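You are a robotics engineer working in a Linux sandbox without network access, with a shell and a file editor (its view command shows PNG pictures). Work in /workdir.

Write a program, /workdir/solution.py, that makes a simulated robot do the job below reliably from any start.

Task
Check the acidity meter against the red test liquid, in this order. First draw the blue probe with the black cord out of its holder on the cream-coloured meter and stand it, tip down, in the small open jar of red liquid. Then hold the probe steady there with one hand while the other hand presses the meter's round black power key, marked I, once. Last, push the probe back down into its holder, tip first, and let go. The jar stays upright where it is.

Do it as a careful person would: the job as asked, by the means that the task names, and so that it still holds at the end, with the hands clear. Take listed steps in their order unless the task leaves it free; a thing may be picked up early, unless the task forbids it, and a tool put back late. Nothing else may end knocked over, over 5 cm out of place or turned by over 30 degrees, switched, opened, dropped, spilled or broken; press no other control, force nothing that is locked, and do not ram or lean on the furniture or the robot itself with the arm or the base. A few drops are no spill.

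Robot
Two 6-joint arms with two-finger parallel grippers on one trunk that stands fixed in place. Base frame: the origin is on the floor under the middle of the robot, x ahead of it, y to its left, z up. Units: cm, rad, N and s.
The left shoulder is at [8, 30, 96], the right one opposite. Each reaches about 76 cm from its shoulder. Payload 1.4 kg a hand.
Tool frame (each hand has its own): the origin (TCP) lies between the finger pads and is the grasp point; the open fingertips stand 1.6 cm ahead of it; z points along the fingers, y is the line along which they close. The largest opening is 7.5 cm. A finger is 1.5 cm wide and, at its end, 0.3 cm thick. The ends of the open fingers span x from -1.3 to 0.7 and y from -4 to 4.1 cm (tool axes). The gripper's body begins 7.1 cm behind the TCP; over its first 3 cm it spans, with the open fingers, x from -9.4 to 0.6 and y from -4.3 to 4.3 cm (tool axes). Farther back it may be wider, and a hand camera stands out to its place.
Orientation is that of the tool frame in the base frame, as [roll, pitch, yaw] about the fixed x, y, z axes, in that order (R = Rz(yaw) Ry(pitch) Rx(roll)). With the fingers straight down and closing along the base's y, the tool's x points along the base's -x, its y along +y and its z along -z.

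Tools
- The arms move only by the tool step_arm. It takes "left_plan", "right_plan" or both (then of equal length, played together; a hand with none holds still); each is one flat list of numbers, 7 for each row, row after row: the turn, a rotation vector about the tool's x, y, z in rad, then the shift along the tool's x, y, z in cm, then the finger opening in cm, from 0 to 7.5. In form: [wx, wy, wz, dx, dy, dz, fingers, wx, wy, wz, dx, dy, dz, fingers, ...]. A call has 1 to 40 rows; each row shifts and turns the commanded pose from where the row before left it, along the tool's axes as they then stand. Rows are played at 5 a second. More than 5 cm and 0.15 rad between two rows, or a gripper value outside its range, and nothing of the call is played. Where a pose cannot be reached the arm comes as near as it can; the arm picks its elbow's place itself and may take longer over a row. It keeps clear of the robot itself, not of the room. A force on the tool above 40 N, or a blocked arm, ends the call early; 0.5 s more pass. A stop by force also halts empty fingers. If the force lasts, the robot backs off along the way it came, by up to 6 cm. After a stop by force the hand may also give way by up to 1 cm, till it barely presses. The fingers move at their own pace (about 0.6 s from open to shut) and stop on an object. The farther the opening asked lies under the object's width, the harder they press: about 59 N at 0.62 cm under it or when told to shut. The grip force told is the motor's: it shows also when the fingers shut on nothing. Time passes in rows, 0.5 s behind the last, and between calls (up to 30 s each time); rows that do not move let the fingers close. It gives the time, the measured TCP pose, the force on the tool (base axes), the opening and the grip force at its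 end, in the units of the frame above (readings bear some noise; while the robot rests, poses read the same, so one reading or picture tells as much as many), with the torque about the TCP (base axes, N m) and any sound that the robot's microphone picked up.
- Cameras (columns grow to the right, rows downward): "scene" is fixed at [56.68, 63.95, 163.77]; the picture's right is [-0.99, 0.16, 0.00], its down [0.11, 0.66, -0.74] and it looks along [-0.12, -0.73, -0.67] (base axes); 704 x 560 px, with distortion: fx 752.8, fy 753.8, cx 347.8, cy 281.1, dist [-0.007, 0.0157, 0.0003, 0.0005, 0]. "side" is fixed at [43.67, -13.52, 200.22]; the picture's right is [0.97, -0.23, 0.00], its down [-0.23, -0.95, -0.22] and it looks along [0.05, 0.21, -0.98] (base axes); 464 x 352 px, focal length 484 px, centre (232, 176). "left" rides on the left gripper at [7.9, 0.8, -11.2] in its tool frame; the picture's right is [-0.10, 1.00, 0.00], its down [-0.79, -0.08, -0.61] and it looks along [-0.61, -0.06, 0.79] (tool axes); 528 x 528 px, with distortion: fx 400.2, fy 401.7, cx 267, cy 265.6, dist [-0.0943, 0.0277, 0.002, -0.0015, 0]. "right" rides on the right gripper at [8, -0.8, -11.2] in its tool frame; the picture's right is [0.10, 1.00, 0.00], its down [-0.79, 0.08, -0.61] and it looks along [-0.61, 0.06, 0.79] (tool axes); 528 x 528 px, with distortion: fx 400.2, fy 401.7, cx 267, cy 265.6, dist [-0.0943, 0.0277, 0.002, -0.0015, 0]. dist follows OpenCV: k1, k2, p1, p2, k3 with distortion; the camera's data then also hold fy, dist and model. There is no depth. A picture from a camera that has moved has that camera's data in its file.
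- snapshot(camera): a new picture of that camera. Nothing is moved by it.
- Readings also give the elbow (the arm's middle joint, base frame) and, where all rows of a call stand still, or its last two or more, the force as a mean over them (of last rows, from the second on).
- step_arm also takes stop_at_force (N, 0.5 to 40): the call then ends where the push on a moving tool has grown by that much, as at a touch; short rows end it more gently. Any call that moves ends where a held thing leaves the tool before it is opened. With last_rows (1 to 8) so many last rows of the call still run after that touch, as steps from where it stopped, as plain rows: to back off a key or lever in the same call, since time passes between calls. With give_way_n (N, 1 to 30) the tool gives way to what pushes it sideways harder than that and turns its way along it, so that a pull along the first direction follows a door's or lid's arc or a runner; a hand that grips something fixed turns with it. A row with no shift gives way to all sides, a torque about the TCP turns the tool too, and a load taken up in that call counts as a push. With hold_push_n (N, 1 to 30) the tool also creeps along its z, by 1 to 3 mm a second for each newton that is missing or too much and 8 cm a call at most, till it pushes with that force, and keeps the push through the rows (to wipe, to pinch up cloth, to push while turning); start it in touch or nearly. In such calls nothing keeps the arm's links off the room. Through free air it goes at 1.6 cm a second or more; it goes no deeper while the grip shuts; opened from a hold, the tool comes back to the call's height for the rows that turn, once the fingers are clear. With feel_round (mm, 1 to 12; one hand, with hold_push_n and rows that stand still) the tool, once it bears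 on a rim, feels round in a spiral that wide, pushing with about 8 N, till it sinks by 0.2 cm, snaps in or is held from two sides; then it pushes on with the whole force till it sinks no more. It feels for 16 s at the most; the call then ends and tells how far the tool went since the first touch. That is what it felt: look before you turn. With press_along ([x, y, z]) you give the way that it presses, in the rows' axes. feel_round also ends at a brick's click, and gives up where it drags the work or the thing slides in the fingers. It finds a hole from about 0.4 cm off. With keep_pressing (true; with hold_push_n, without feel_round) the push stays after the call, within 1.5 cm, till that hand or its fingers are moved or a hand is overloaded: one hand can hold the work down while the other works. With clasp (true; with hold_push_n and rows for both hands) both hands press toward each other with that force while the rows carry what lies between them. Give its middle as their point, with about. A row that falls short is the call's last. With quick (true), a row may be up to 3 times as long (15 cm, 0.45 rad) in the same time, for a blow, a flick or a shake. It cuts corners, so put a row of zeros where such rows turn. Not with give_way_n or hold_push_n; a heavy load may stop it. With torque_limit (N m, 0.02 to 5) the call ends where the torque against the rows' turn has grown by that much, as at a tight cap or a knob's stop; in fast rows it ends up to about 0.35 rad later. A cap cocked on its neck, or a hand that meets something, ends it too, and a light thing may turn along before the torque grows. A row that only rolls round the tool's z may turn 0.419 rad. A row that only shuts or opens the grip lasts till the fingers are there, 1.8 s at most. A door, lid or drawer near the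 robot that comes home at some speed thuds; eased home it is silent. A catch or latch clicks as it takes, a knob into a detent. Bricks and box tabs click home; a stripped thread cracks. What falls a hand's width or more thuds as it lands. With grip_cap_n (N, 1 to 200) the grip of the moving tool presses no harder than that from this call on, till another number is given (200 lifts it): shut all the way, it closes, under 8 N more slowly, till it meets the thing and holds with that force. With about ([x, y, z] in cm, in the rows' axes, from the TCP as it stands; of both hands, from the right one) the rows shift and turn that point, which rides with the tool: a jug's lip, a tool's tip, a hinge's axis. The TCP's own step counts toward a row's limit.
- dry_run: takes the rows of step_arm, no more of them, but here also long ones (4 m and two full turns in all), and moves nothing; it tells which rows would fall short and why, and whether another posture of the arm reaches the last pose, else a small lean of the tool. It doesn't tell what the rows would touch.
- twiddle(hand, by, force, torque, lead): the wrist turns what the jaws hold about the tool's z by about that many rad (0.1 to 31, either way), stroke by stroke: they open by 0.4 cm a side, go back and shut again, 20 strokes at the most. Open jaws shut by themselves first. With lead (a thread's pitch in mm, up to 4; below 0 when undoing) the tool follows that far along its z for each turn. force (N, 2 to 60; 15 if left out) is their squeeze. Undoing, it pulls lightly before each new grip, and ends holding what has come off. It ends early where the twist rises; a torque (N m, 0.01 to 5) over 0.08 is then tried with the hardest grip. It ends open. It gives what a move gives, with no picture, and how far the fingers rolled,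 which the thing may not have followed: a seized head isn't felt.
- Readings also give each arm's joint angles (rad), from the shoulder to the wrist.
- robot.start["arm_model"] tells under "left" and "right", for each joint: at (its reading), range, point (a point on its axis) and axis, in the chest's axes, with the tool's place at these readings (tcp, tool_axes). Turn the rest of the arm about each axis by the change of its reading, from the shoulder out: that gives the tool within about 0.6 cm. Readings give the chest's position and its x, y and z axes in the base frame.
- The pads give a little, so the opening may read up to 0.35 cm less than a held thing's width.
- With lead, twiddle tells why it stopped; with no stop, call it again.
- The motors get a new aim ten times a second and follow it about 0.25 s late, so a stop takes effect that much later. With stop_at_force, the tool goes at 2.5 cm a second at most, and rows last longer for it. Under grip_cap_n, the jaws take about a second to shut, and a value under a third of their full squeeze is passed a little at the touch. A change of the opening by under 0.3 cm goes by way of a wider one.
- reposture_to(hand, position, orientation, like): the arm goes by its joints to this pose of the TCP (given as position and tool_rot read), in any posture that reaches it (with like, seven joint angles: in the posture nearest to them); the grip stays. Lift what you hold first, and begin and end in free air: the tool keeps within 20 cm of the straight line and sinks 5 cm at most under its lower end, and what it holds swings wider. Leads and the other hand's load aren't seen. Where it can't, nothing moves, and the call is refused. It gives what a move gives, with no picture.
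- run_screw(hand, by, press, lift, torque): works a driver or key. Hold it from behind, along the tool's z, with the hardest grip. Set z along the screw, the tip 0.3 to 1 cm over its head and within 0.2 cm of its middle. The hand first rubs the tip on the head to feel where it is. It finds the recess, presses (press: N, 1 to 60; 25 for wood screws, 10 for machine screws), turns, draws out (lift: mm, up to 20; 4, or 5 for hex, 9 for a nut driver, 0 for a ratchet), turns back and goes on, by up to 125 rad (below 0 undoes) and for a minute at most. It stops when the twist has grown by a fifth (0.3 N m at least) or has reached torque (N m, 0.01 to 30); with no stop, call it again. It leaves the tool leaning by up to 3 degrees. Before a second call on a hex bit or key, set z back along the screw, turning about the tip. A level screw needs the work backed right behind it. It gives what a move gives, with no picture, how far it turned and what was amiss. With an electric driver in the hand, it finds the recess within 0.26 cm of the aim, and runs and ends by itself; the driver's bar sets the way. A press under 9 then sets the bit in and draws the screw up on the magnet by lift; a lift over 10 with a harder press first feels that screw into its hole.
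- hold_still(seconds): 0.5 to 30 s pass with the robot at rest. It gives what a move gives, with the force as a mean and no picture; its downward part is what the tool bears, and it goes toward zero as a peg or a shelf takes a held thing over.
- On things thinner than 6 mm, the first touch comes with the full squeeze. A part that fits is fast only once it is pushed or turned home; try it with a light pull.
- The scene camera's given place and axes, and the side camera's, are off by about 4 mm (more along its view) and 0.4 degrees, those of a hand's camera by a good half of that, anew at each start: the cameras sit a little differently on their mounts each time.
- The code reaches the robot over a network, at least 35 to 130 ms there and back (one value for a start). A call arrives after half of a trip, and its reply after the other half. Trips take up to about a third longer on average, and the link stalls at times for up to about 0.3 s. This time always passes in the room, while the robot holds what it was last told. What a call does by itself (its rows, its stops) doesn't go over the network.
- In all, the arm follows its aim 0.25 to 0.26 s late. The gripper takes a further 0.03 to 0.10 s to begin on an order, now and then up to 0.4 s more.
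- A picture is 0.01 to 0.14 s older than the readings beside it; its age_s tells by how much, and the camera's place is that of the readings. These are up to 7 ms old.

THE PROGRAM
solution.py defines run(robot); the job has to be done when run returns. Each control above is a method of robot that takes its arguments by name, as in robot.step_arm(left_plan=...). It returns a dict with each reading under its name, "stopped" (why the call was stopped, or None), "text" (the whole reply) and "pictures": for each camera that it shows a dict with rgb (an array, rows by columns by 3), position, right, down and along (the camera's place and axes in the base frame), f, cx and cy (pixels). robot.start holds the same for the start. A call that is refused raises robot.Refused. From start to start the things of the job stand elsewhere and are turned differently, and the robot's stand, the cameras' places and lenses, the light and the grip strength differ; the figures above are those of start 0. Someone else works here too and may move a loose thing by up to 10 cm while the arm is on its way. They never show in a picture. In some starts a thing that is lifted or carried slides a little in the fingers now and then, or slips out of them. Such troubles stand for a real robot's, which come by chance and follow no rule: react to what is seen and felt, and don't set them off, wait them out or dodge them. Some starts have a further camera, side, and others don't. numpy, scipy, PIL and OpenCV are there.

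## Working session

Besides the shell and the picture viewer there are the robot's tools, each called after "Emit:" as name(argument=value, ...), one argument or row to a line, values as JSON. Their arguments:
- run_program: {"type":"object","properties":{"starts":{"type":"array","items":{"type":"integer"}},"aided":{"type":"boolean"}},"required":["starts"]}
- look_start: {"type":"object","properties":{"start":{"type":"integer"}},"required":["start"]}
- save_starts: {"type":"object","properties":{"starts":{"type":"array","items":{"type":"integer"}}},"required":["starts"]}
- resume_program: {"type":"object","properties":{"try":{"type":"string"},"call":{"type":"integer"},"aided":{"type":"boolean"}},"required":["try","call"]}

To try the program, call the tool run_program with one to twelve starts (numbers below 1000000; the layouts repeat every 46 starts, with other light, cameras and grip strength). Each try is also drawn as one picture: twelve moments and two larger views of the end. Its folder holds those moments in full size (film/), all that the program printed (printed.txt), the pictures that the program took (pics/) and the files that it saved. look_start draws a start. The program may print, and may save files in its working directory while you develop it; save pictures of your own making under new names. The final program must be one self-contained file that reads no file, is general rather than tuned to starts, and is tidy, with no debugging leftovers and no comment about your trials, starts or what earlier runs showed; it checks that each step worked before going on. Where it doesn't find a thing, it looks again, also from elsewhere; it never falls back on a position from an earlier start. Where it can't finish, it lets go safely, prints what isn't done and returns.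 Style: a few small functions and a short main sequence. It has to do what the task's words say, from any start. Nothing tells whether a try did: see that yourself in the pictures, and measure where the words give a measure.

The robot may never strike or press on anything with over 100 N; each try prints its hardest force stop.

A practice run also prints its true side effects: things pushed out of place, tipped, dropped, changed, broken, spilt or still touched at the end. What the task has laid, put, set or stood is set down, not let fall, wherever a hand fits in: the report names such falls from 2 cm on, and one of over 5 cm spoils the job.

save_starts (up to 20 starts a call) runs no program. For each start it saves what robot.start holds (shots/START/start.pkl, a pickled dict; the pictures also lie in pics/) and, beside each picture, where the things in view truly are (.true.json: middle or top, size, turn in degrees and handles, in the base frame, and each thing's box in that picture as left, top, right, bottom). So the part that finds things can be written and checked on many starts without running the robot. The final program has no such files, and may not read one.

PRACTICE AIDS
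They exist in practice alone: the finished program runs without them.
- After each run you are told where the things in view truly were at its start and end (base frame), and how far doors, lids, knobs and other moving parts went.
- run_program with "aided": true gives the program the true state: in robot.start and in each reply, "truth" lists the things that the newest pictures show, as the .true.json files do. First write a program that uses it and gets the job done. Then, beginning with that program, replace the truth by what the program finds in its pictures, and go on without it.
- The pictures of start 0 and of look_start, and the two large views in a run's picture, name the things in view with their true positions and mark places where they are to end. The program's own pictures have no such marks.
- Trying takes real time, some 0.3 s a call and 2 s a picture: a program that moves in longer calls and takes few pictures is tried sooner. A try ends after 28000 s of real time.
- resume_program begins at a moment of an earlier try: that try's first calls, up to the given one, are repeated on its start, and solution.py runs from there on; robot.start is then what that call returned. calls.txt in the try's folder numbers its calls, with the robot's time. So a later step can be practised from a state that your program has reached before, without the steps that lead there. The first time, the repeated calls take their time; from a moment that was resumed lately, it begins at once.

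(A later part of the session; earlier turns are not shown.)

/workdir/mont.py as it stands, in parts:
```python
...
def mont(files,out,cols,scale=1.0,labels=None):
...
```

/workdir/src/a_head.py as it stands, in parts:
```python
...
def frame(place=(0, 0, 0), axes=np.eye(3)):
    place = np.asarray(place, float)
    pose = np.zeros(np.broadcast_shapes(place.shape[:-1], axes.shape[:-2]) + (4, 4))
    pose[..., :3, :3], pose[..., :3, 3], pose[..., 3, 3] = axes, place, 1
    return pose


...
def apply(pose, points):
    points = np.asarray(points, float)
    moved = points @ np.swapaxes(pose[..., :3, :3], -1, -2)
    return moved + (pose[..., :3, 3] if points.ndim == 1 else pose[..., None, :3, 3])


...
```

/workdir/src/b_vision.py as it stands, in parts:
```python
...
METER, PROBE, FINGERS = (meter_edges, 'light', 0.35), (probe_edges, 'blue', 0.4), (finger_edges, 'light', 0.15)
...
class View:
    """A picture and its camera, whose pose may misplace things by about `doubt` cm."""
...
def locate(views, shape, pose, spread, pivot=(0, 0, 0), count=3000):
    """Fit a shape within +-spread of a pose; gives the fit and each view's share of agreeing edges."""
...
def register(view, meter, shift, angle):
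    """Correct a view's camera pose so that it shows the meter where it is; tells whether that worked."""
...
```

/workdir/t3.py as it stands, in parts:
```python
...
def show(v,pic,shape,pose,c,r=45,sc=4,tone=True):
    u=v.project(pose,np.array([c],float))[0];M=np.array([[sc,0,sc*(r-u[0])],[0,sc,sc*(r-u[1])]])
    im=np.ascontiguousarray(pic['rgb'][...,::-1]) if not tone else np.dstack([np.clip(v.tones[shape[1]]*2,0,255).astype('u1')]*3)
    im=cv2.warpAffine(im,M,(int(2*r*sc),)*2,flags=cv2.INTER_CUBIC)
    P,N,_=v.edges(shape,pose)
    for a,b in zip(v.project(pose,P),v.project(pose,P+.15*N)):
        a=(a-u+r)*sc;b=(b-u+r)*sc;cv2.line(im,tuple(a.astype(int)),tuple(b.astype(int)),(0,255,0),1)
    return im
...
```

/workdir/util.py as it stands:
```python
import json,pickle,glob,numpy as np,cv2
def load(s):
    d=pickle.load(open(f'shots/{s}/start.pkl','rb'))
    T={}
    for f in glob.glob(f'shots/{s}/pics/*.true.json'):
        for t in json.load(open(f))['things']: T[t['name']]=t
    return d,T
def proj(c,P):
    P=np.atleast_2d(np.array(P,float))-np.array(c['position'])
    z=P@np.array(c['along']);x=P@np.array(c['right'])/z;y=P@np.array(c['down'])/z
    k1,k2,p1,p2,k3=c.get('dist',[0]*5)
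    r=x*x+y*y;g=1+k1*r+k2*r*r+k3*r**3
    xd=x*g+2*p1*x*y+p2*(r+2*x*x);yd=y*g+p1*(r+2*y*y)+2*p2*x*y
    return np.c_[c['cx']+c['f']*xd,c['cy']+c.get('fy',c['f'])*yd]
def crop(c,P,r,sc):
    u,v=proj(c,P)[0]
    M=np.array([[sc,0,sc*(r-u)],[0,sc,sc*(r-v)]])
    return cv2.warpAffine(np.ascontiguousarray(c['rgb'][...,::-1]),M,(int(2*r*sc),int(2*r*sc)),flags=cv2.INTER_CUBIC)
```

```bash
cd /workdir; cut -c1-210 runs/010_start0/log.txt
```

```text
  0     0  survey
  1     3      play l 12 [ 24.16  40.11 115.18] [18. 57.  0.] err [0.16 0.11 0.18] lag [ 0.2 -0.6 -0.1 -0.1  0.3  0.3] gap 7.5
  2     6      play r 10 [ 24.04 -40.04 115.22] [-18.  57.  -1.] err [ 0.04 -0.04  0.22] lag [ 0.1 -0.3 -0.3 -0.1 -0.3  0.2] gap 7.5
  6     6    jar [-15.55  16.31] [0.75 0.92] TRUE [-15.6  16.3   3.7] tilt 0
  6     6    watch left
  6     6        choose l [-0.21 -0.13  4.3  -0.06  0.04] cost 0.7 gap 6.1 spare 2.1
  7    15        play l 27 [-12.47   3.26  13.11] [-49.  41.  -1.] err [-0.13 -0.06  0.3 ] lag [-0.1  0.9 -0.5 -0.5  0.4  0.1] gap 7.5
  8    15    fingers [0.75]
  8    15    calib left [0.9] before [-0.    0.15  0.86] [-0.2  0.3 -0.1  1.  -0.5 -1. ] [ 0.45 -0.38  0.12]
  8    15    watch left
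  8    15        choose l [ 0.27 -0.18  2.72  0.07  0.04] cost 0.7 gap 8.8 spare 2.1
  9    20        play l 14 [-13.95  -2.85  11.51] [-13.  38.   1.] err [-0.02  0.04  0.04] lag [-0.3  1.  -0.2 -0.2 -0.6 -0.4] gap 7.5
 10    20    calib left [0.94] before [0.02 0.13 0.1 ] [-0.1  0.7 -0.5  1.1  0.  -0.7] [ 0.38 -0.36  0.17]
 11    27      play l 32 [-44.45  42.72  25.13] [17. 58. -1.] err [-0.12 -0.01  0.11] lag [-0.  -0.4  0.6  0.2  0.1 -0.1] gap 7.5
 11    27    watch right
 11    27        choose r [-0.25 -0.07  3.19 -0.03  0.05] cost 0.4 gap 6.7 spare 5.9
 12    34        play r 26 [-14.67  -7.93  13.31] [-0. 45. -1.] err [ 0.07 -0.08  0.09] lag [ 0.2  0.3  0.1 -0.9  0.  -0.1] gap 7.5
 13    34    fingers [0.89]
 13    34    calib right [0.99] before [0.27 1.37 1.03] [-2.1 -0.   0.1  1.8 -2.5  3.3] [ 0.21 -0.03  0.12]
 13    34    watch right
 13    34        choose r [ 0.2  -0.03  8.16  0.1   0.07] cost 1.4 gap 4.9 spare 7.0
 14    39        play r 15 [-18.17 -15.39  15.31] [37. 49.  4.] err [-0.11 -0.05 -0.4 ] lag [-0.1 -0.8  0.2  0.1 -0.2 -0.2] gap 7.5
 15    39    calib right [0.95] before [0.08 0.04 0.34] [-1.3 -0.1  0.2  2.2 -1.6  3.7] [ 0.54 -0.3   0.14]
 16    44      play r 20 [-45.02 -35.99  24.8 ] [-14.  59.   8.] err [-0.27  0.23  0.  ] lag [-0.3 -0.  -0.1  0.4 -0.3 -0. ] gap 7.5
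 16    44  choose_carrier
 16    44      choose l [ 0.23  0.16 -0.07  0.01] cost 0.4 gap 3.4 spare 1.5
 16    44      choose r [0. 0. 0. 0.] cost 0.0 gap 4.7 spare 2.3
 16    44  watch right
 16    44      choose r [ 0.19 -0.04  5.77  0.03  0.19] cost 2.1 gap 4.8 spare 3.1
 17    51      play r 22 [-16.07 -12.68  16.31] [33. 54.  1.] err [ 0.02 -0.06  0.11] lag [ 0.3  0.6 -0.3 -0.5 -0.1 -0. ] gap 7.5
 17    51  take left
 18    54      gap l 4.47
 18    54      choose l [0.23] cost 0.1 gap 3.5 spare 3.8
 19    63      play l 36 [-6.11  1.67 14.1 ] [-15.   8.   0.] err [-0.06  0.07  0.01] lag [-0.2  0.7  0.6 -1.2 -0.2 -0.3] gap 4.47
 21    63    calib right [0.95] before [-0.08  0.26  0.01] [-1.4  0.1 -0.1  2.2 -1.5  3.8] [ 0.37 -0.32  0.13]
 23    63    jar [-15.52  16.3 ] [0.   0.33 0.72 0.97] TRUE [-15.6  16.3   3.7] tilt 0
 23    63    probe [ 0.14 -0.03  8.33] tip [ 0.15 -0.11  0.83] tilt 0.6 [0.19 0.23 0.27 0.  ] TRUE [0.  0.  8.5] tilt 0
 23    63      choose l [0.23] cost 0.1 gap 3.5 spare 3.8
 24    68      play l 12 [-3.26  0.76 13.69] [-15.   8.  -1.] err [-0.22 -0.1   0.14] lag [ 0.3  1.  -0.6 -0.1  0.2 -0.2] gap 4.47
 25    69      play l 1 [-2.97  0.98 13.52] [-15.   7.  -1.] err [ 0.07  0.12 -0.04] lag [ 0.1  1.  -0.7 -0.3 -0.   0.2] gap 4.47
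 26    73      play l 15 [-0.11 -0.03 13.08] [-15.   7.  -1.] err [ 0.05 -0.12 -0.1 ] lag [ 0.3  0.6 -0.1  0.1  0.4  0.2] gap 4.47
 27    74      play l 1 [-0.03  0.16 12.73] [-15.   8.  -0.] err [ 0.13  0.07 -0.45] lag [ 0.  -0.9  0.3 -0.2 -0.2  0.1] gap 4.47
 28    75      play l 1 [-0.15  0.04 12.83] [-15.   8.  -0.] err [ 0.01 -0.05 -0.35] lag [-0.1 -1.2 -0.2  0.1 -0.1 -0.1] gap 4.47
 29    76      play l 1 [-0.16 -0.01 13.13] [-15.   7.  -1.] err [ 0.   -0.11 -0.05] lag [-0.1 -1.3  0.4 -0.1 -0.1 -0.1] gap 4.47
 30    79      gap l 1.44
 30    79  draw left
 30    79      choose l [-0.   -0.16] cost 0.1 gap 3.4 spare 1.5
 31    85      play l 25 [-0.67  0.28 21.01] [-15.   7.  -0.] err [-0.08  0.04 -0.42] lag [-0.1  0.6 -0.9  0.  -0.1  0.1] gap 1.44
 32    86      play l 1 [-0.59  0.11 21.38] [-15.   6.  -0.] err [ 0.01 -0.13 -0.05] lag [-0.1  0.3 -0.3 -0.8  0.1 -0.2] gap 1.44
 32    86    see_held left
 34    86      calib right [0.98] before [-0.02  0.04  0.  ] [-1.5  0.1 -0.   2.2 -1.5  3.9] [ 0.36 -0.25  0.15]
 36    86      jar [-15.47  16.29] [0.   0.39 0.69 0.61] TRUE [-15.6  16.3   3.7] tilt 0
 36    86      probe [ 0.02  0.04 16.51] tip [ 0.2  -0.03  9.01] tilt 1.5 [0.23 0.29 0.46 0.  ] TRUE [-0.3 -0.2 16.8] tilt 1
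 36    86  stand_in_jar left
 37    94      play r 22 [-45.05 -36.11  24.81] [-14.  59.   8.] err [-0.22  0.24 -0.05] lag [-0.2  0.1 -0.1  0.3 -0.1  0. ] gap 7.5
 37    94      choose l [0. 0.] cost 0.6 gap 2.9 spare 12.0
 39   105      play l 42 [-15.87  16.12  21.25] [-20.   9.  -0.] err [-0.11 -0.17 -0.64] lag [ 0.3 -0.8  0.6 -0.3 -0.   0.1] gap 1.44
 40   106      play l 1 [-15.88  16.41  21.78] [-20.   8.  -0.] err [-0.12  0.12 -0.11] lag [ 0.2 -0.6 -0.6 -0.8 -0.2  0.1] gap 1.44
 40   106    watch right
 40   106        choose r [ 0.08 -0.09  3.54 -0.03  0.03] cost 0.3 gap 5.0 spare 8.4
 41   112        play r 26 [-26.75   4.81  17.38] [45. 42. -1.] err [0.2  0.15 0.48] lag [ 0.1  0.5  0.3 -0.3 -0.1 -0. ] gap 7.5
 41   112    see_held left
 45   112      jar [-15.49  16.34] [0.   0.47 0.69 0.94] TRUE [-15.6  16.3   3.7] tilt 0
 45   112      probe [-15.41  16.39  17.47] tip [-15.59  16.35   9.97] tilt 1.4 [0.27 0.5  0.08 0.  ] TRUE [-16.1  15.9  17.2] tilt 1
 45   112      choose l [0. 0.] cost 2.9 gap 2.4 spare 11.6
 46   115      play l 1 [-16.06  16.38  21.43] [-19.   7.   1.] err [-0.18  0.06  0.07] lag [-0.1 -0.5  0.5 -1.5  0.   0.2] gap 1.44
 47   116      play l 1 [-15.97  16.36  21.05] [-20.   7.   1.] err [-0.09  0.04 -0.32] lag [ 0.1  0.6  0.  -1.  -0.   0. ] gap 1.44
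 48   117      play l 1 [-16.05  16.32  20.82] [-20.   8.   1.] err [-0.17 -0.   -0.54] lag [-0.2  0.6 -0.5 -0.8 -0.5 -0.3] gap 1.44
 49   118      play l 1 [-15.87  16.37  20.94] [-20.   8.   1.] err [ 0.01  0.05 -0.43] lag [-0.2  0.3 -0.4 -1.4 -0.4 -0.4] gap 1.44
 50   122      play l 13 [-15.91  16.2   16.65] [-20.   8.   0.] err [-0.02 -0.12 -0.22] lag [-0.1  0.4  0.8 -2.1  0.1 -0.1] gap 1.44
 51   127      play l 21 [-15.86  16.44  12.56] [-19.   6.   1.] err [0.03 0.12 0.59] lag [ 0.1  1.1  0.8 -0.8 -0.   0.1] gap 1.44
 51   127    see_held left
 52   127      calib left [0.54] before [ 0.37  0.38 -0.09] [ 0.  -0.   0.4  1.1  0.7 -1.7] [ 0.74 -0.36  0.17]
 55   127      jar [-15.49  16.31] [0.   0.64 0.61 0.39] TRUE [-15.6  16.3   3.7] tilt 0
 55   127      probe [-15.54  16.08   8.2 ] tip [-15.76  15.9    0.71] tilt 2.2 [0.15 0.38 0.17 0.  ] TRUE [-15.8  16.    7.9] tilt 1
 55   127  press_key right
 55   127    watch right
 55   127        choose r [-0.18 -0.11  2.77 -0.04  0.05] cost 0.4 gap 5.4 spare 8.6
 56   131        play r 9 [-15.25  -9.11  12.29] [ 3. 42. -1.] err [-0.19  0.05 -0.07] lag [-0.3  0.9 -0.2 -0.2  0.2  0.2] gap 7.5
 57   131    calib right [0.99] before [ 0.11 -0.47 -0.02] [-0.8  1.3 -1.2  1.9 -1.5  4.4] [-0.04 -0.85  0.27]
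 58   136      gap r 0.0
 58   136      choose r [-0.14 -0.15 -0.09] cost 17.5 gap 1.0 spare 5.6
 59   138      play r 8 [-6.81 -5.38  9.8 ] [13. 34. -5.] err [ 0.05 -0.17  0.13] lag [ 0.1  0.7 -0.4 -0.5  0.1 -0.1] gap 0.0
 60   138    calib right [0.77] before [ 0.04 -0.05 -0.06] [-0.4  0.9 -0.6  2.  -1.1  4.7] [ 0.28 -1.04  0.37]
 61   141      play r 7 [-5.69 -5.2   7.11] [13. 34. -5.] err [0.08 0.02 0.23] lag [-0.1  0.7  0.6 -0.4 -0.1 -0.2] gap 0.0
 62   142      play r 1 [-5.99 -5.35  6.39] [12. 35. -6.] err [-0.23 -0.14 -0.49] lag [-0.1  0.6  0.1  0.1  0.2 -0.2] gap 0.0
 63   143      play r 1 [-5.65 -5.24  6.87] [12. 34. -5.] err [ 0.11 -0.02 -0.01] lag [-0.   0.5 -0.4 -0.1  0.2 -0.2] gap 0.0
 64   144      play r 1 [-5.8  -5.19  6.91] [12. 35. -5.] err [-0.04  0.03  0.02] lag [-0.1 -0.6 -0.1 -0.   0.1 -0.2] gap 0.0
 65   146      play r 1 [-5.39 -5.18  6.48] [13. 34. -5.] err [0.01 0.04 0.53] lag [-0.2  1.2 -0.1  0.3 -0.2 -0.2] gap 0.0
 65   146    press 1 [0.22 0.06 1.49] [-0.3, 0.5, 1.4] []
 66   147    TEXT heard: click
 66   147      play r 1 [-5.27 -5.26  4.84] [12. 35. -5.] err [-0.06 -0.04 -0.65] lag [-0.1  0.6 -0.3 -0.1  0.  -0.3] gap 0.0
 66   147    press 0.5 [-0.32 -0.04 -0.09] [-3.6, -1.7, -0.1] ['heard: click']
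 67   148      play r 1 [-5.04 -5.17  4.99] [12. 34. -5.] err [-0.01  0.05 -0.03] lag [-0.1  0.6  0.3 -0.2  0.2 -0.3] gap 0.0
 67   148    press 0 [-0.02  0.06 -0.03] [1.0, 0.6, 1.8] []
 68   148    calib right [0.54] before [-0.08 -0.03  0.02] [-0.5  1.  -1.   2.3 -1.1  4.6] [ 0.29 -0.9   0.32]
 70   148    jar [-15.53  16.28] [0.   0.58 0.5 ] TRUE [-15.6  16.3   3.7] tilt 0
 71   150      play r 1 [-4.89 -5.13  5.  ] [12. 34. -5.] err [-0.01  0.09  0.35] lag [-0.3  0.7  0.9 -0.9 -0.4 -0.3] gap 0.0
 71   150    press -0.4 [ 0.12  0.1  -0.07] [-0.4, 0.4, 1.6] []
 72   151      play r 1 [-4.72 -5.1   4.89] [13. 34. -5.] err [0.02 0.12 0.61] lag [-0.4  1.2  1.  -0.8 -0.4 -0.2] gap 0.0
 72   151    press -0.8 [ 0.25  0.14 -0.23] [-4.0, -0.9, 2.0] []
 73   152      play r 1 [-4.53 -5.07  4.86] [13. 33. -5.] err [0.05 0.15 0.95] lag [-0.4  2.1  0.8 -0.4 -0.1 -0.2] gap 0.0
 73   152    press -1.2 [ 0.42  0.18 -0.33] [-4.2, -1.0, 4.1] []
 74   153      play r 1 [-4.11 -4.87  4.95] [13. 33. -5.] err [0.33 0.35 1.41] lag [-0.5  2.1  1.  -0.8  0.5 -0.4] gap 0.0
 74   153    press -1.6 [ 0.86  0.39 -0.4 ] [-8.8, -3.2, 3.6] []
 75   154      play r 1 [-3.79 -4.75  4.99] [13. 32. -5.] err [0.5  0.47 1.83] lag [-0.7  2.6  1.7  0.3  0.6 -0.5] gap 0.0
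 75   154    press -2 [ 1.21  0.52 -0.46] [-3.4, 0.3, 7.1] []
 76   156      play r 1 [-3.79 -4.77  4.94] [13. 32. -5.] err [0.36 0.45 2.15] lag [-0.7  3.   2.1  0.9  0.6 -0.5] gap 0.0
 76   156    press -2.4 [ 1.19  0.5  -0.51] [-6.1, 0.0, 8.0] []
 77   156    calib right [0.52] before [ 0.18  0.14 -0.22] [ 0.2  0.2  0.8  1.4 -1.3  4.6] [ 0.77 -1.79  0.6 ]
 79   156    jar [-15.58  16.36] [0.   0.67 0.47] TRUE [-15.6  16.3   3.7] tilt 0
 80   160      play r 12 [-6.82 -5.32  8.89] [12. 35. -6.] err [ 0.05 -0.11 -0.78] lag [ 0.2 -1.3 -0.5  1.   0.4  0.2] gap 0.0
 80   160    watch right
 81   162        gap r 7.47
 81   162        choose r [-0.21 -0.07  2.55 -0.03  0.06] cost 0.3 gap 5.8 spare 6.2
 82   165        play r 8 [-14.57  -8.58  12.81] [ 3. 46. -1.] err [-0.04 -0.03 -0.06] lag [ 0.2 -1.2  0.3  0.4  0.3  0.3] gap 7.47
 83   165    calib right [0.98] before [-0.05  0.27  0.14] [ 0.2  0.   0.5  1.9 -1.2  4.3] [ 0.87 -1.75  0.3 ]
 85   165    jar [-15.6   16.51] [0.   0.67 0.36] TRUE [-15.6  16.3   3.7] tilt 0
 85   165  lift_from_jar left
 86   171      play l 25 [-15.8   16.39  21.15] [-20.   7.  -0.] err [-0.03  0.04 -0.56] lag [-0.  -0.8 -0.5 -0.3 -0.2  0. ] gap 1.44
 86   171  put_back left
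 87   178      play r 27 [-44.45 -37.23  25.03] [-14.  58.   7.] err [-0.36  0.18  0.19] lag [ 0.  -0.1 -0.1  0.7  0.2 -0.2] gap 7.47
 87   178      choose l [ 0.25 -0.  ] cost 0.5 gap 3.4 spare 1.9
 89   189      play l 39 [-0.46  0.15 21.09] [-14.   6.   2.] err [-0.09  0.02 -0.23] lag [-0.1  0.4 -0.2 -0.6 -0.  -0.2] gap 1.44
 89   189    watch right
 89   189        choose r [ 0.18 -0.08  6.93  0.02  0.18] cost 1.5 gap 5.2 spare 5.4
 90   195        play r 22 [-17.17 -13.12  15.98] [31. 51.  1.] err [ 0.08  0.12 -0.1 ] lag [-0.   0.5  0.3 -0.  -0.4 -0.4] gap 7.47
 90   195    see_held left
 92   195      calib right [0.99] before [-0.02  0.29 -0.13] [ 0.5  1.  -1.1  2.4 -0.8  4.4] [ 0.56 -2.1   0.27]
 94   195      jar [-15.59  16.32] [0.   0.   0.75 0.64] TRUE [-15.6  16.3   3.7] tilt 0
 94   195      probe [-0.01  0.29 16.2 ] tip [0.33 0.42 8.71] tilt 2.8 [0.27 0.33 0.38 0.  ] TRUE [-0.2  0.2 16.4] tilt 3
 94   195      choose l [ 0.21 -0.17] cost 0.5 gap 3.3 spare 1.5
 95   198      play l 5 [-0.59  0.14 21.58] [-16.   7.   0.] err [-0.16  0.04  0.07] lag [ 0.2 -0.2 -0.6 -0.1  0.3 -0.4] gap 1.44
 96   200      play l 1 [-0.48  0.09 21.67] [-16.   7.   0.] err [-0.05 -0.01  0.16] lag [ 0.3  0.5 -0.2 -0.9  0.5 -0.5] gap 1.44
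 97   201      play l 1 [-0.47  0.11 21.72] [-16.   6.  -0.] err [-0.04  0.01  0.21] lag [ 0.3 -0.5  0.7 -1.1  0.6 -0.2] gap 1.44
 98   202      play l 1 [-0.46  0.05 21.64] [-16.   7.  -0.] err [-0.03 -0.05  0.13] lag [ 0.3 -0.6  1.3 -1.7  0.2  0.3] gap 1.44
 99   203      play l 1 [-0.36  0.23 20.72] [-16.   7.   0.] err [ 0.07  0.14 -0.79] lag [ 0.2 -0.6  0.2 -0.8 -0.1  0.3] gap 1.44
 99   203    see_held left
101   203      calib right [0.98] before [ 0.02  0.17 -0.04] [ 0.6  1.  -1.2  2.4 -0.8  4.4] [ 0.57 -2.19  0.26]
103   203      jar [-15.53  16.29] [0.   0.03 0.69 0.67] TRUE [-15.6  16.3   3.7] tilt 0
103   203      probe [-0.18  0.05 15.76] tip [-0.18  0.12  8.26] tilt 0.6 [0.25 0.38 0.35 0.  ] TRUE [-0.4 -0.2 15.9] tilt 1
103   203      choose l [ 0.23 -0.1 ] cost 0.5 gap 3.3 spare 1.4
104   206      play l 4 [-0.38  0.21 22.63] [-15.   5.  -1.] err [-0.16 -0.08  1.06] lag [ 0.  -0.9  0.4 -1.4 -0.1 -0.3] gap 1.44
104   206    insert [ 0.04 -0.15 10.16]
105   210      play l 15 [-0.18  0.34 20.45] [-15.   6.  -1.] err [0.03 0.06 0.18] lag [ 0.1 -0.5 -0.2 -0.3  0.2 -0.2] gap 1.44
105   210    insert [ 0.13 -0.02  7.99]
106   214      play l 11 [-0.18  0.09 20.33] [-15.   4.  -1.] err [ 0.01 -0.18  1.56] lag [ 0.  -0.1  0.9  1.2 -0.1  0.1] gap 1.44
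106   214    insert [ 0.49 -0.45  7.89]
107   218      play l 20 [ 0.07 -0.22 17.28] [-16.   1.  -3.] err [ 0.15 -0.43  3.85] lag [ 0.3  1.9  1.6  3.7 -0.2  0.3] gap 1.44
108   221      play l 7 [ 0.1  -0.18 17.15] [-15.   0.  -3.] err [ 0.18 -0.39  4.12] lag [ 0.4  3.2  1.7  6.3 -0.4  0.5] gap 1.44
108   221    see_held left
110   221      calib right [0.99] before [ 0.07  0.39 -0.05] [ 0.5  1.2 -1.6  2.7 -0.7  4.9] [ 0.48 -2.07  0.21]
112   221      jar [-15.64  16.13] [0.   0.28 0.67 0.86] TRUE [-15.6  16.3   3.7] tilt 0
112   221      probe [ 0.67 -0.91 12.62] tip [ 1.28 -1.32  5.16] tilt 5.6 [0.23 0.38 0.27 0.  ] TRUE [ 0.4 -0.9 12.8] tilt 6
112   221    let_go left
113   224        gap l 4.53
114   231        play l 31 [-7.88  2.49 11.91] [-15.   9.   1.] err [-0.    0.11 -0.61] lag [-0.3 -0.9  0.1 -0.1 -0.6 -0.5] gap 4.53
115   241      play l 38 [-44.35  42.2   25.2 ] [16. 58. -3.] err [-0.23 -0.14  0.37] lag [ 0.1 -0.2 -0.   0.2  0.2 -0. ] gap 4.53
116   246      play r 21 [-44.31 -37.67  25.21] [-14.  59.   8.] err [-0.03  0.19 -0.01] lag [-0.4 -0.1  0.   0.6 -0.1 -0.3] gap 7.47
```

```bash
cd /workdir; cut -c1-210 runs/010_start4/log.txt | tail -42
```

```text
 16    48      choose r [-0.01 -0.15 -0.12  0.02] cost 0.2 gap 3.8 spare 1.5
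 16    48  watch left
 16    48      choose l [-0.27 -0.24  5.89  0.08  0.04] cost 1.8 gap 4.9 spare 1.9
 17    56      play l 28 [-12.59  10.46  15.5 ] [-42.  33.   2.] err [ 0.04 -0.02  0.9 ] lag [-0.2  1.1 -0.1 -0.2  0.4  0.2] gap 7.5
 17    56  take right
 18    58      gap r 4.5
 18    58      choose r [0.] cost 0.0 gap 3.8 spare 3.8
 19    68      play r 37 [-6.02 -1.91 13.89] [18.  4.  0.] err [-0.04  0.07  0.15] lag [-0.   0.7 -0.4 -0.5 -0.6 -0.2] gap 4.5
 21    68    calib left [0.88] before [-0.03  0.07 -0.11] [ 1.   0.7 -0.1  0.9  1.5 -1.7] [ 0.33 -0.15  0.14]
 23    68    jar [-12.84   5.34] [0.   0.03 0.86 0.  ] TRUE [-12.9   5.5   3.7] tilt 0
 23    68    probe [0.08 0.01 8.36] tip [ 0.22 -0.13  0.86] tilt 1.5 [0.23 0.31 0.25 0.06] TRUE [0.  0.  8.5] tilt 0
 23    68      choose r [0.] cost 0.0 gap 3.6 spare 3.9
 24    72      play r 12 [-3.24 -0.69 13.35] [18.  4. -1.] err [-0.09  0.23 -0.03] lag [ 0.   0.8 -0.5  0.4 -0.4 -0.7] gap 4.5
 25    73      play r 1 [-3.15 -1.01 13.27] [18.  4. -1.] err [ 0.   -0.09 -0.11] lag [-0.1  0.8 -0.6  0.3  0.1 -0.5] gap 4.5
 26    77      play r 16 [-0.38 -0.05 13.27] [18.  4. -2.] err [-0.07 -0.06  0.09] lag [-0.1  1.1 -1.3  1.  -0.3 -0.3] gap 4.5
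 27    80      gap r 1.42
 27    80  draw right
 27    80      choose r [-0.   -0.14] cost 0.0 gap 3.7 spare 1.5
 28    87      play r 26 [-0.42 -0.32 20.09] [18.  4. -0.] err [ 0.17 -0.12 -1.32] lag [-0.   0.1 -2.1  1.2 -0.2  0.3] gap 1.42
 29    88      play r 1 [-0.56 -0.11 20.55] [18.  4.  0.] err [ 0.03  0.08 -0.86] lag [ 0.1 -0.9 -1.6  0.8 -0.2  0.2] gap 1.42
 30    89      play r 1 [-0.67 -0.18 21.87] [19.  3.  0.] err [-0.08  0.01  0.45] lag [ 0.2 -0.5 -1.6  0.   0.2 -0.1] gap 1.42
 31    90      play r 1 [-0.59 -0.32 21.84] [19.  3. -0.] err [-0.   -0.13  0.42] lag [ 0.3  0.6 -0.8  0.1  0.5 -0.1] gap 1.42
 32    91      play r 1 [-0.72 -0.21 20.44] [18.  4. -0.] err [-0.14 -0.01 -0.97] lag [ 0.1  1.2 -1.8  0.3 -0.1 -0.1] gap 1.42
 32    91    see_held right
 34    91      calib left [0.88] before [0.01 0.05 0.01] [ 1.   0.6  0.1  1.   1.4 -1.7] [ 0.37 -0.18  0.13]
 36    91      jar [-12.84   5.42] [0.   0.06 0.75 0.  ] TRUE [-12.9   5.5   3.7] tilt 0
 36    91      probe [-0.15 -0.11 15.61] tip [-0.14 -0.24  8.11] tilt 1.0 [0.25 0.58 0.48 0.1 ] TRUE [-0.3  0.  15.6] tilt 1
 36    91    TROUBLE the probe has not come out of its holder
 36    91  Traceback (most recent call last):
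  File "solution.py", line 838, in run
    try: _run(Proxy(robot))
         ~~~~^^^^^^^^^^^^^^
  File "solution.py", line 766, in run
    draw(cell, carrier)
    ~~~~^^^^^^^^^^^^^^^
  File "solution.py", line 805, in g
    try: r = f(*a, **kw)
             ~^^^^^^^^^^
  File "solution.py", line 641, in draw
    raise Trouble('the probe has not come out of its holder')
<run_path>.Trouble: the probe has not come out of its holder
```

```bash
cd /workdir; cat mont.py; python - <<'E'
import cv2
from mont import mont
ims=[cv2.imread(f'runs/010_start0/pics/{n}.png') for n in ('044_left','045_right','056_left','057_right','120_left','121_right')]
mont(ims,'m.png',3)
E
```

```text
import sys,cv2,numpy as np
def mont(files,out,cols,scale=1.0,labels=None):
    ims=[cv2.imread(f) if isinstance(f,str) else f for f in files]
    h=max(i.shape[0] for i in ims);w=max(i.shape[1] for i in ims)
    rows=(len(ims)+cols-1)//cols
    M=np.zeros((rows*h,cols*w,3),np.uint8)
    for k,i in enumerate(ims):
        i=i.copy()
        if labels: cv2.putText(i,str(labels[k]),(4,18),0,0.6,(0,255,255),2)
        M[k//cols*h:k//cols*h+i.shape[0],k%cols*w:k%cols*w+i.shape[1]]=i
    if scale!=1: M=cv2.resize(M,None,fx=scale,fy=scale,interpolation=cv2.INTER_AREA if scale<1 else cv2.INTER_CUBIC)
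    cv2.imwrite(out,M)
if __name__=='__main__':
    mont(sys.argv[4:],sys.argv[1],int(sys.argv[2]),float(sys.argv[3]),[f.split('/')[-1] for f in sys.argv[4:]])
```

View /workdir/m.png

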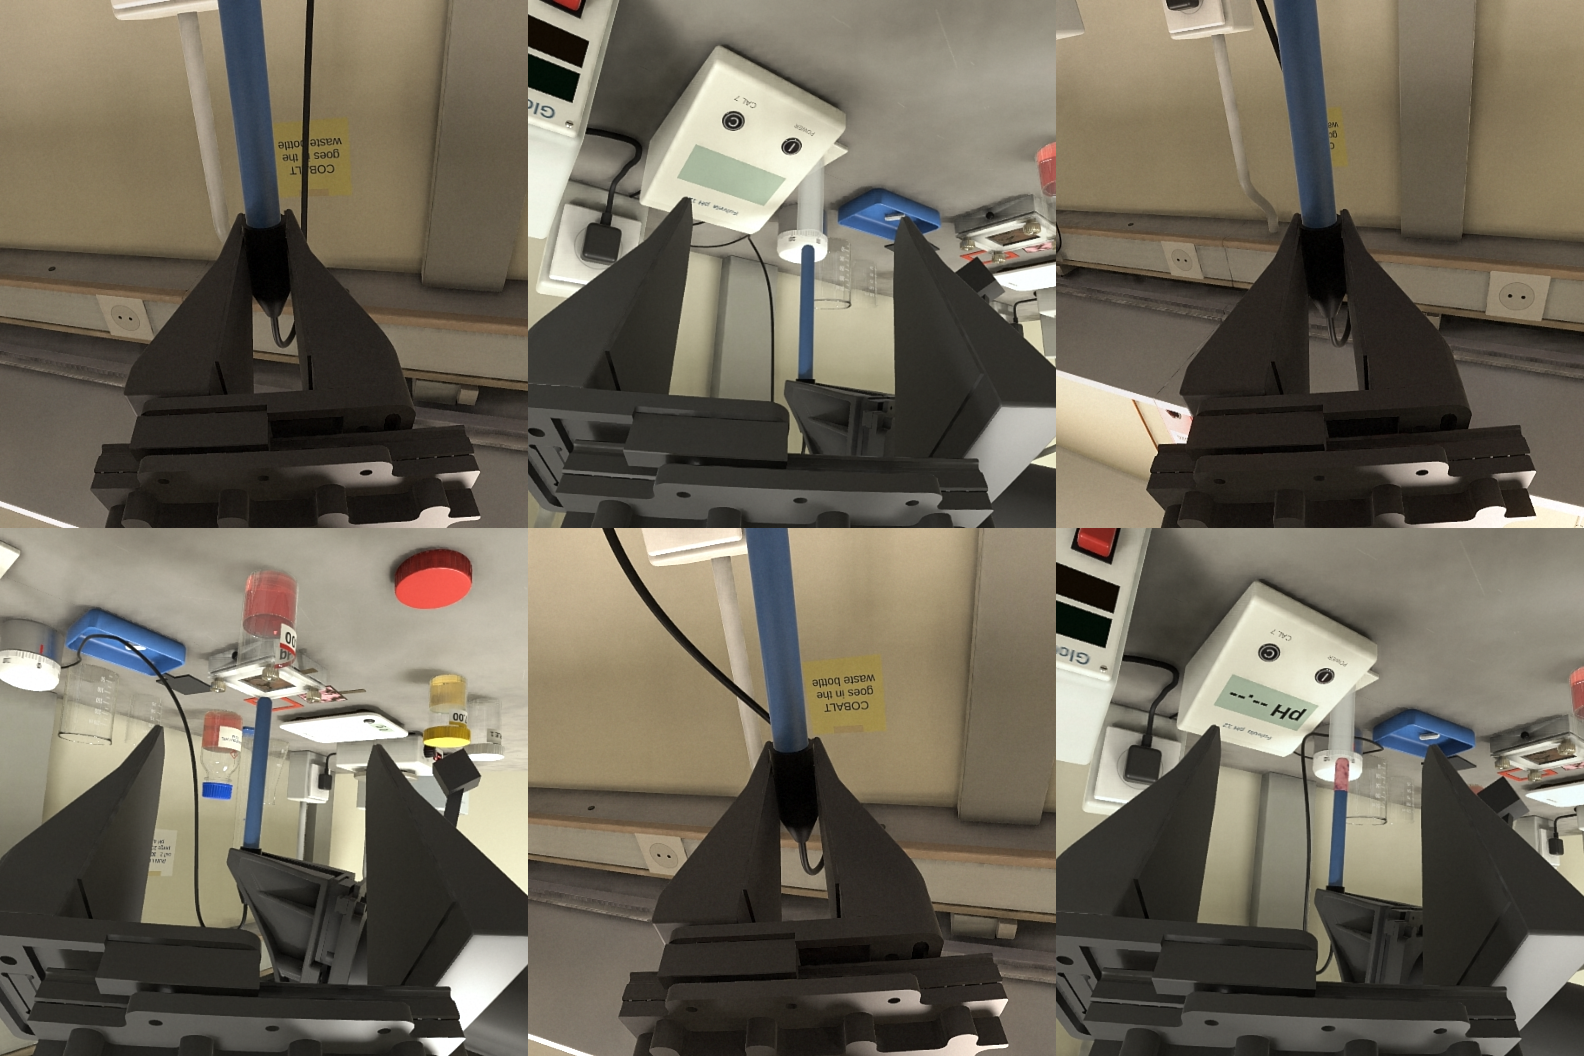

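```bash
cd /workdir; cat runs/010_start0/pics/045_right.json | head -c 1200; echo; cat > t5.py <<'E'
from t3 import *
import json
def pic(run,n):
    d=json.load(open(f'runs/{run}/pics/{n}.json')); d['rgb']=cv2.imread(f'runs/{run}/pics/{n}.png')[...,::-1].copy(); return d
if __name__=='__main__':
    d,T=load(0); print({k:v for k,v in T.items() if 'meter' in k})
E
python t5.py
```

```text
{"position": [42.64, -22.86, 110.61], "right": [-0.6349, 0.7636, -0.1175], "down": [0.124, 0.2508, 0.9601], "along": [0.7625, 0.595, -0.254], "f": 400.2, "cx": 267.0, "cy": 265.6, "fy": 401.7, "dist": [-0.0943, 0.0277, 0.002, -0.0015, 0], "model": "radial", "age_s": 0.113}
{'meter probe': {'name': 'meter probe', 'centre': [68.5, -2.4, 98.5], 'size': [1.6, 1.6, 15.0], 'yaw': -90.0, 'tilt': 0, 'foot_top_z': [91.0, 106.0], 'box': [-5, 455, 37, 537]}, 'meter power key': {'name': 'meter power key', 'centre': [64.5, -7.5, 93.4], 'handles': [[64.5, -7.5, 93.5]], 'moves': 'slides', 'axis': [0.37, 0.0, -0.93], 'now': -0.0, 'shut_open': [0.0, 0.2]}}
```

```bash
cd /workdir; export OMP_NUM_THREADS=1 OPENBLAS_NUM_THREADS=1; cat > t6.py <<'E'
from t5 import *
M=frame((68.5,-2.4,90))
run='010_start0'
ims=[]
for ns,true in ((('045_right','046_scene','047_side'),(-.3,-.2,16.8)),(('028_right','029_scene','030_side'),(0,0,8.45)),(('121_right','122_scene','123_side'),(-.4,-.2,15.9))):
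    ps=[pic(run,n) for n in ns]; vs=[View(p,.2) for p in ps]
    for v,n in zip(vs,ns):
        ok=register(v,M,*((2.5,.11) if 'right' in n else (1.2,.016))); ok=register(v,M,.3,.01); print(n,ok)
    g=M@frame(np.array(true)-7.5*Z)
    P,sh=locate(vs,PROBE,g,[1,1,1,.1,.1,0],7.5*Z,6000)
    print(apply(P,7.5*Z)-M[:3,3],P[:3,3]-M[:3,3],sh,true)
    ims+=[show(vs[0],ps[0],PROBE,P,(0,0,5),90,2.5,t) for t in (0,1)]+[show(vs[1],ps[1],PROBE,P,(0,0,5),45,5,t) for t in (0,1)]
mont(ims,'m.png',4)
E
python t6.py
```

```text
045_right True
046_scene True
047_side True
[-0.09 -0.05 16.46] [ 0.11 -0.23  8.96] [0.44 0.48 0.  ] (-0.3, -0.2, 16.8)
028_right True
029_scene True
030_side True
[-0.18 -0.16  8.39] [-0.52 -0.5   0.91] [0.27 0.23 0.  ] (0, 0, 8.45)
121_right True
122_scene True
123_side True
[-0.35 -0.21 15.61] [-0.33 -0.24  8.11] [0.38 0.4  0.  ] (-0.4, -0.2, 15.9)
```

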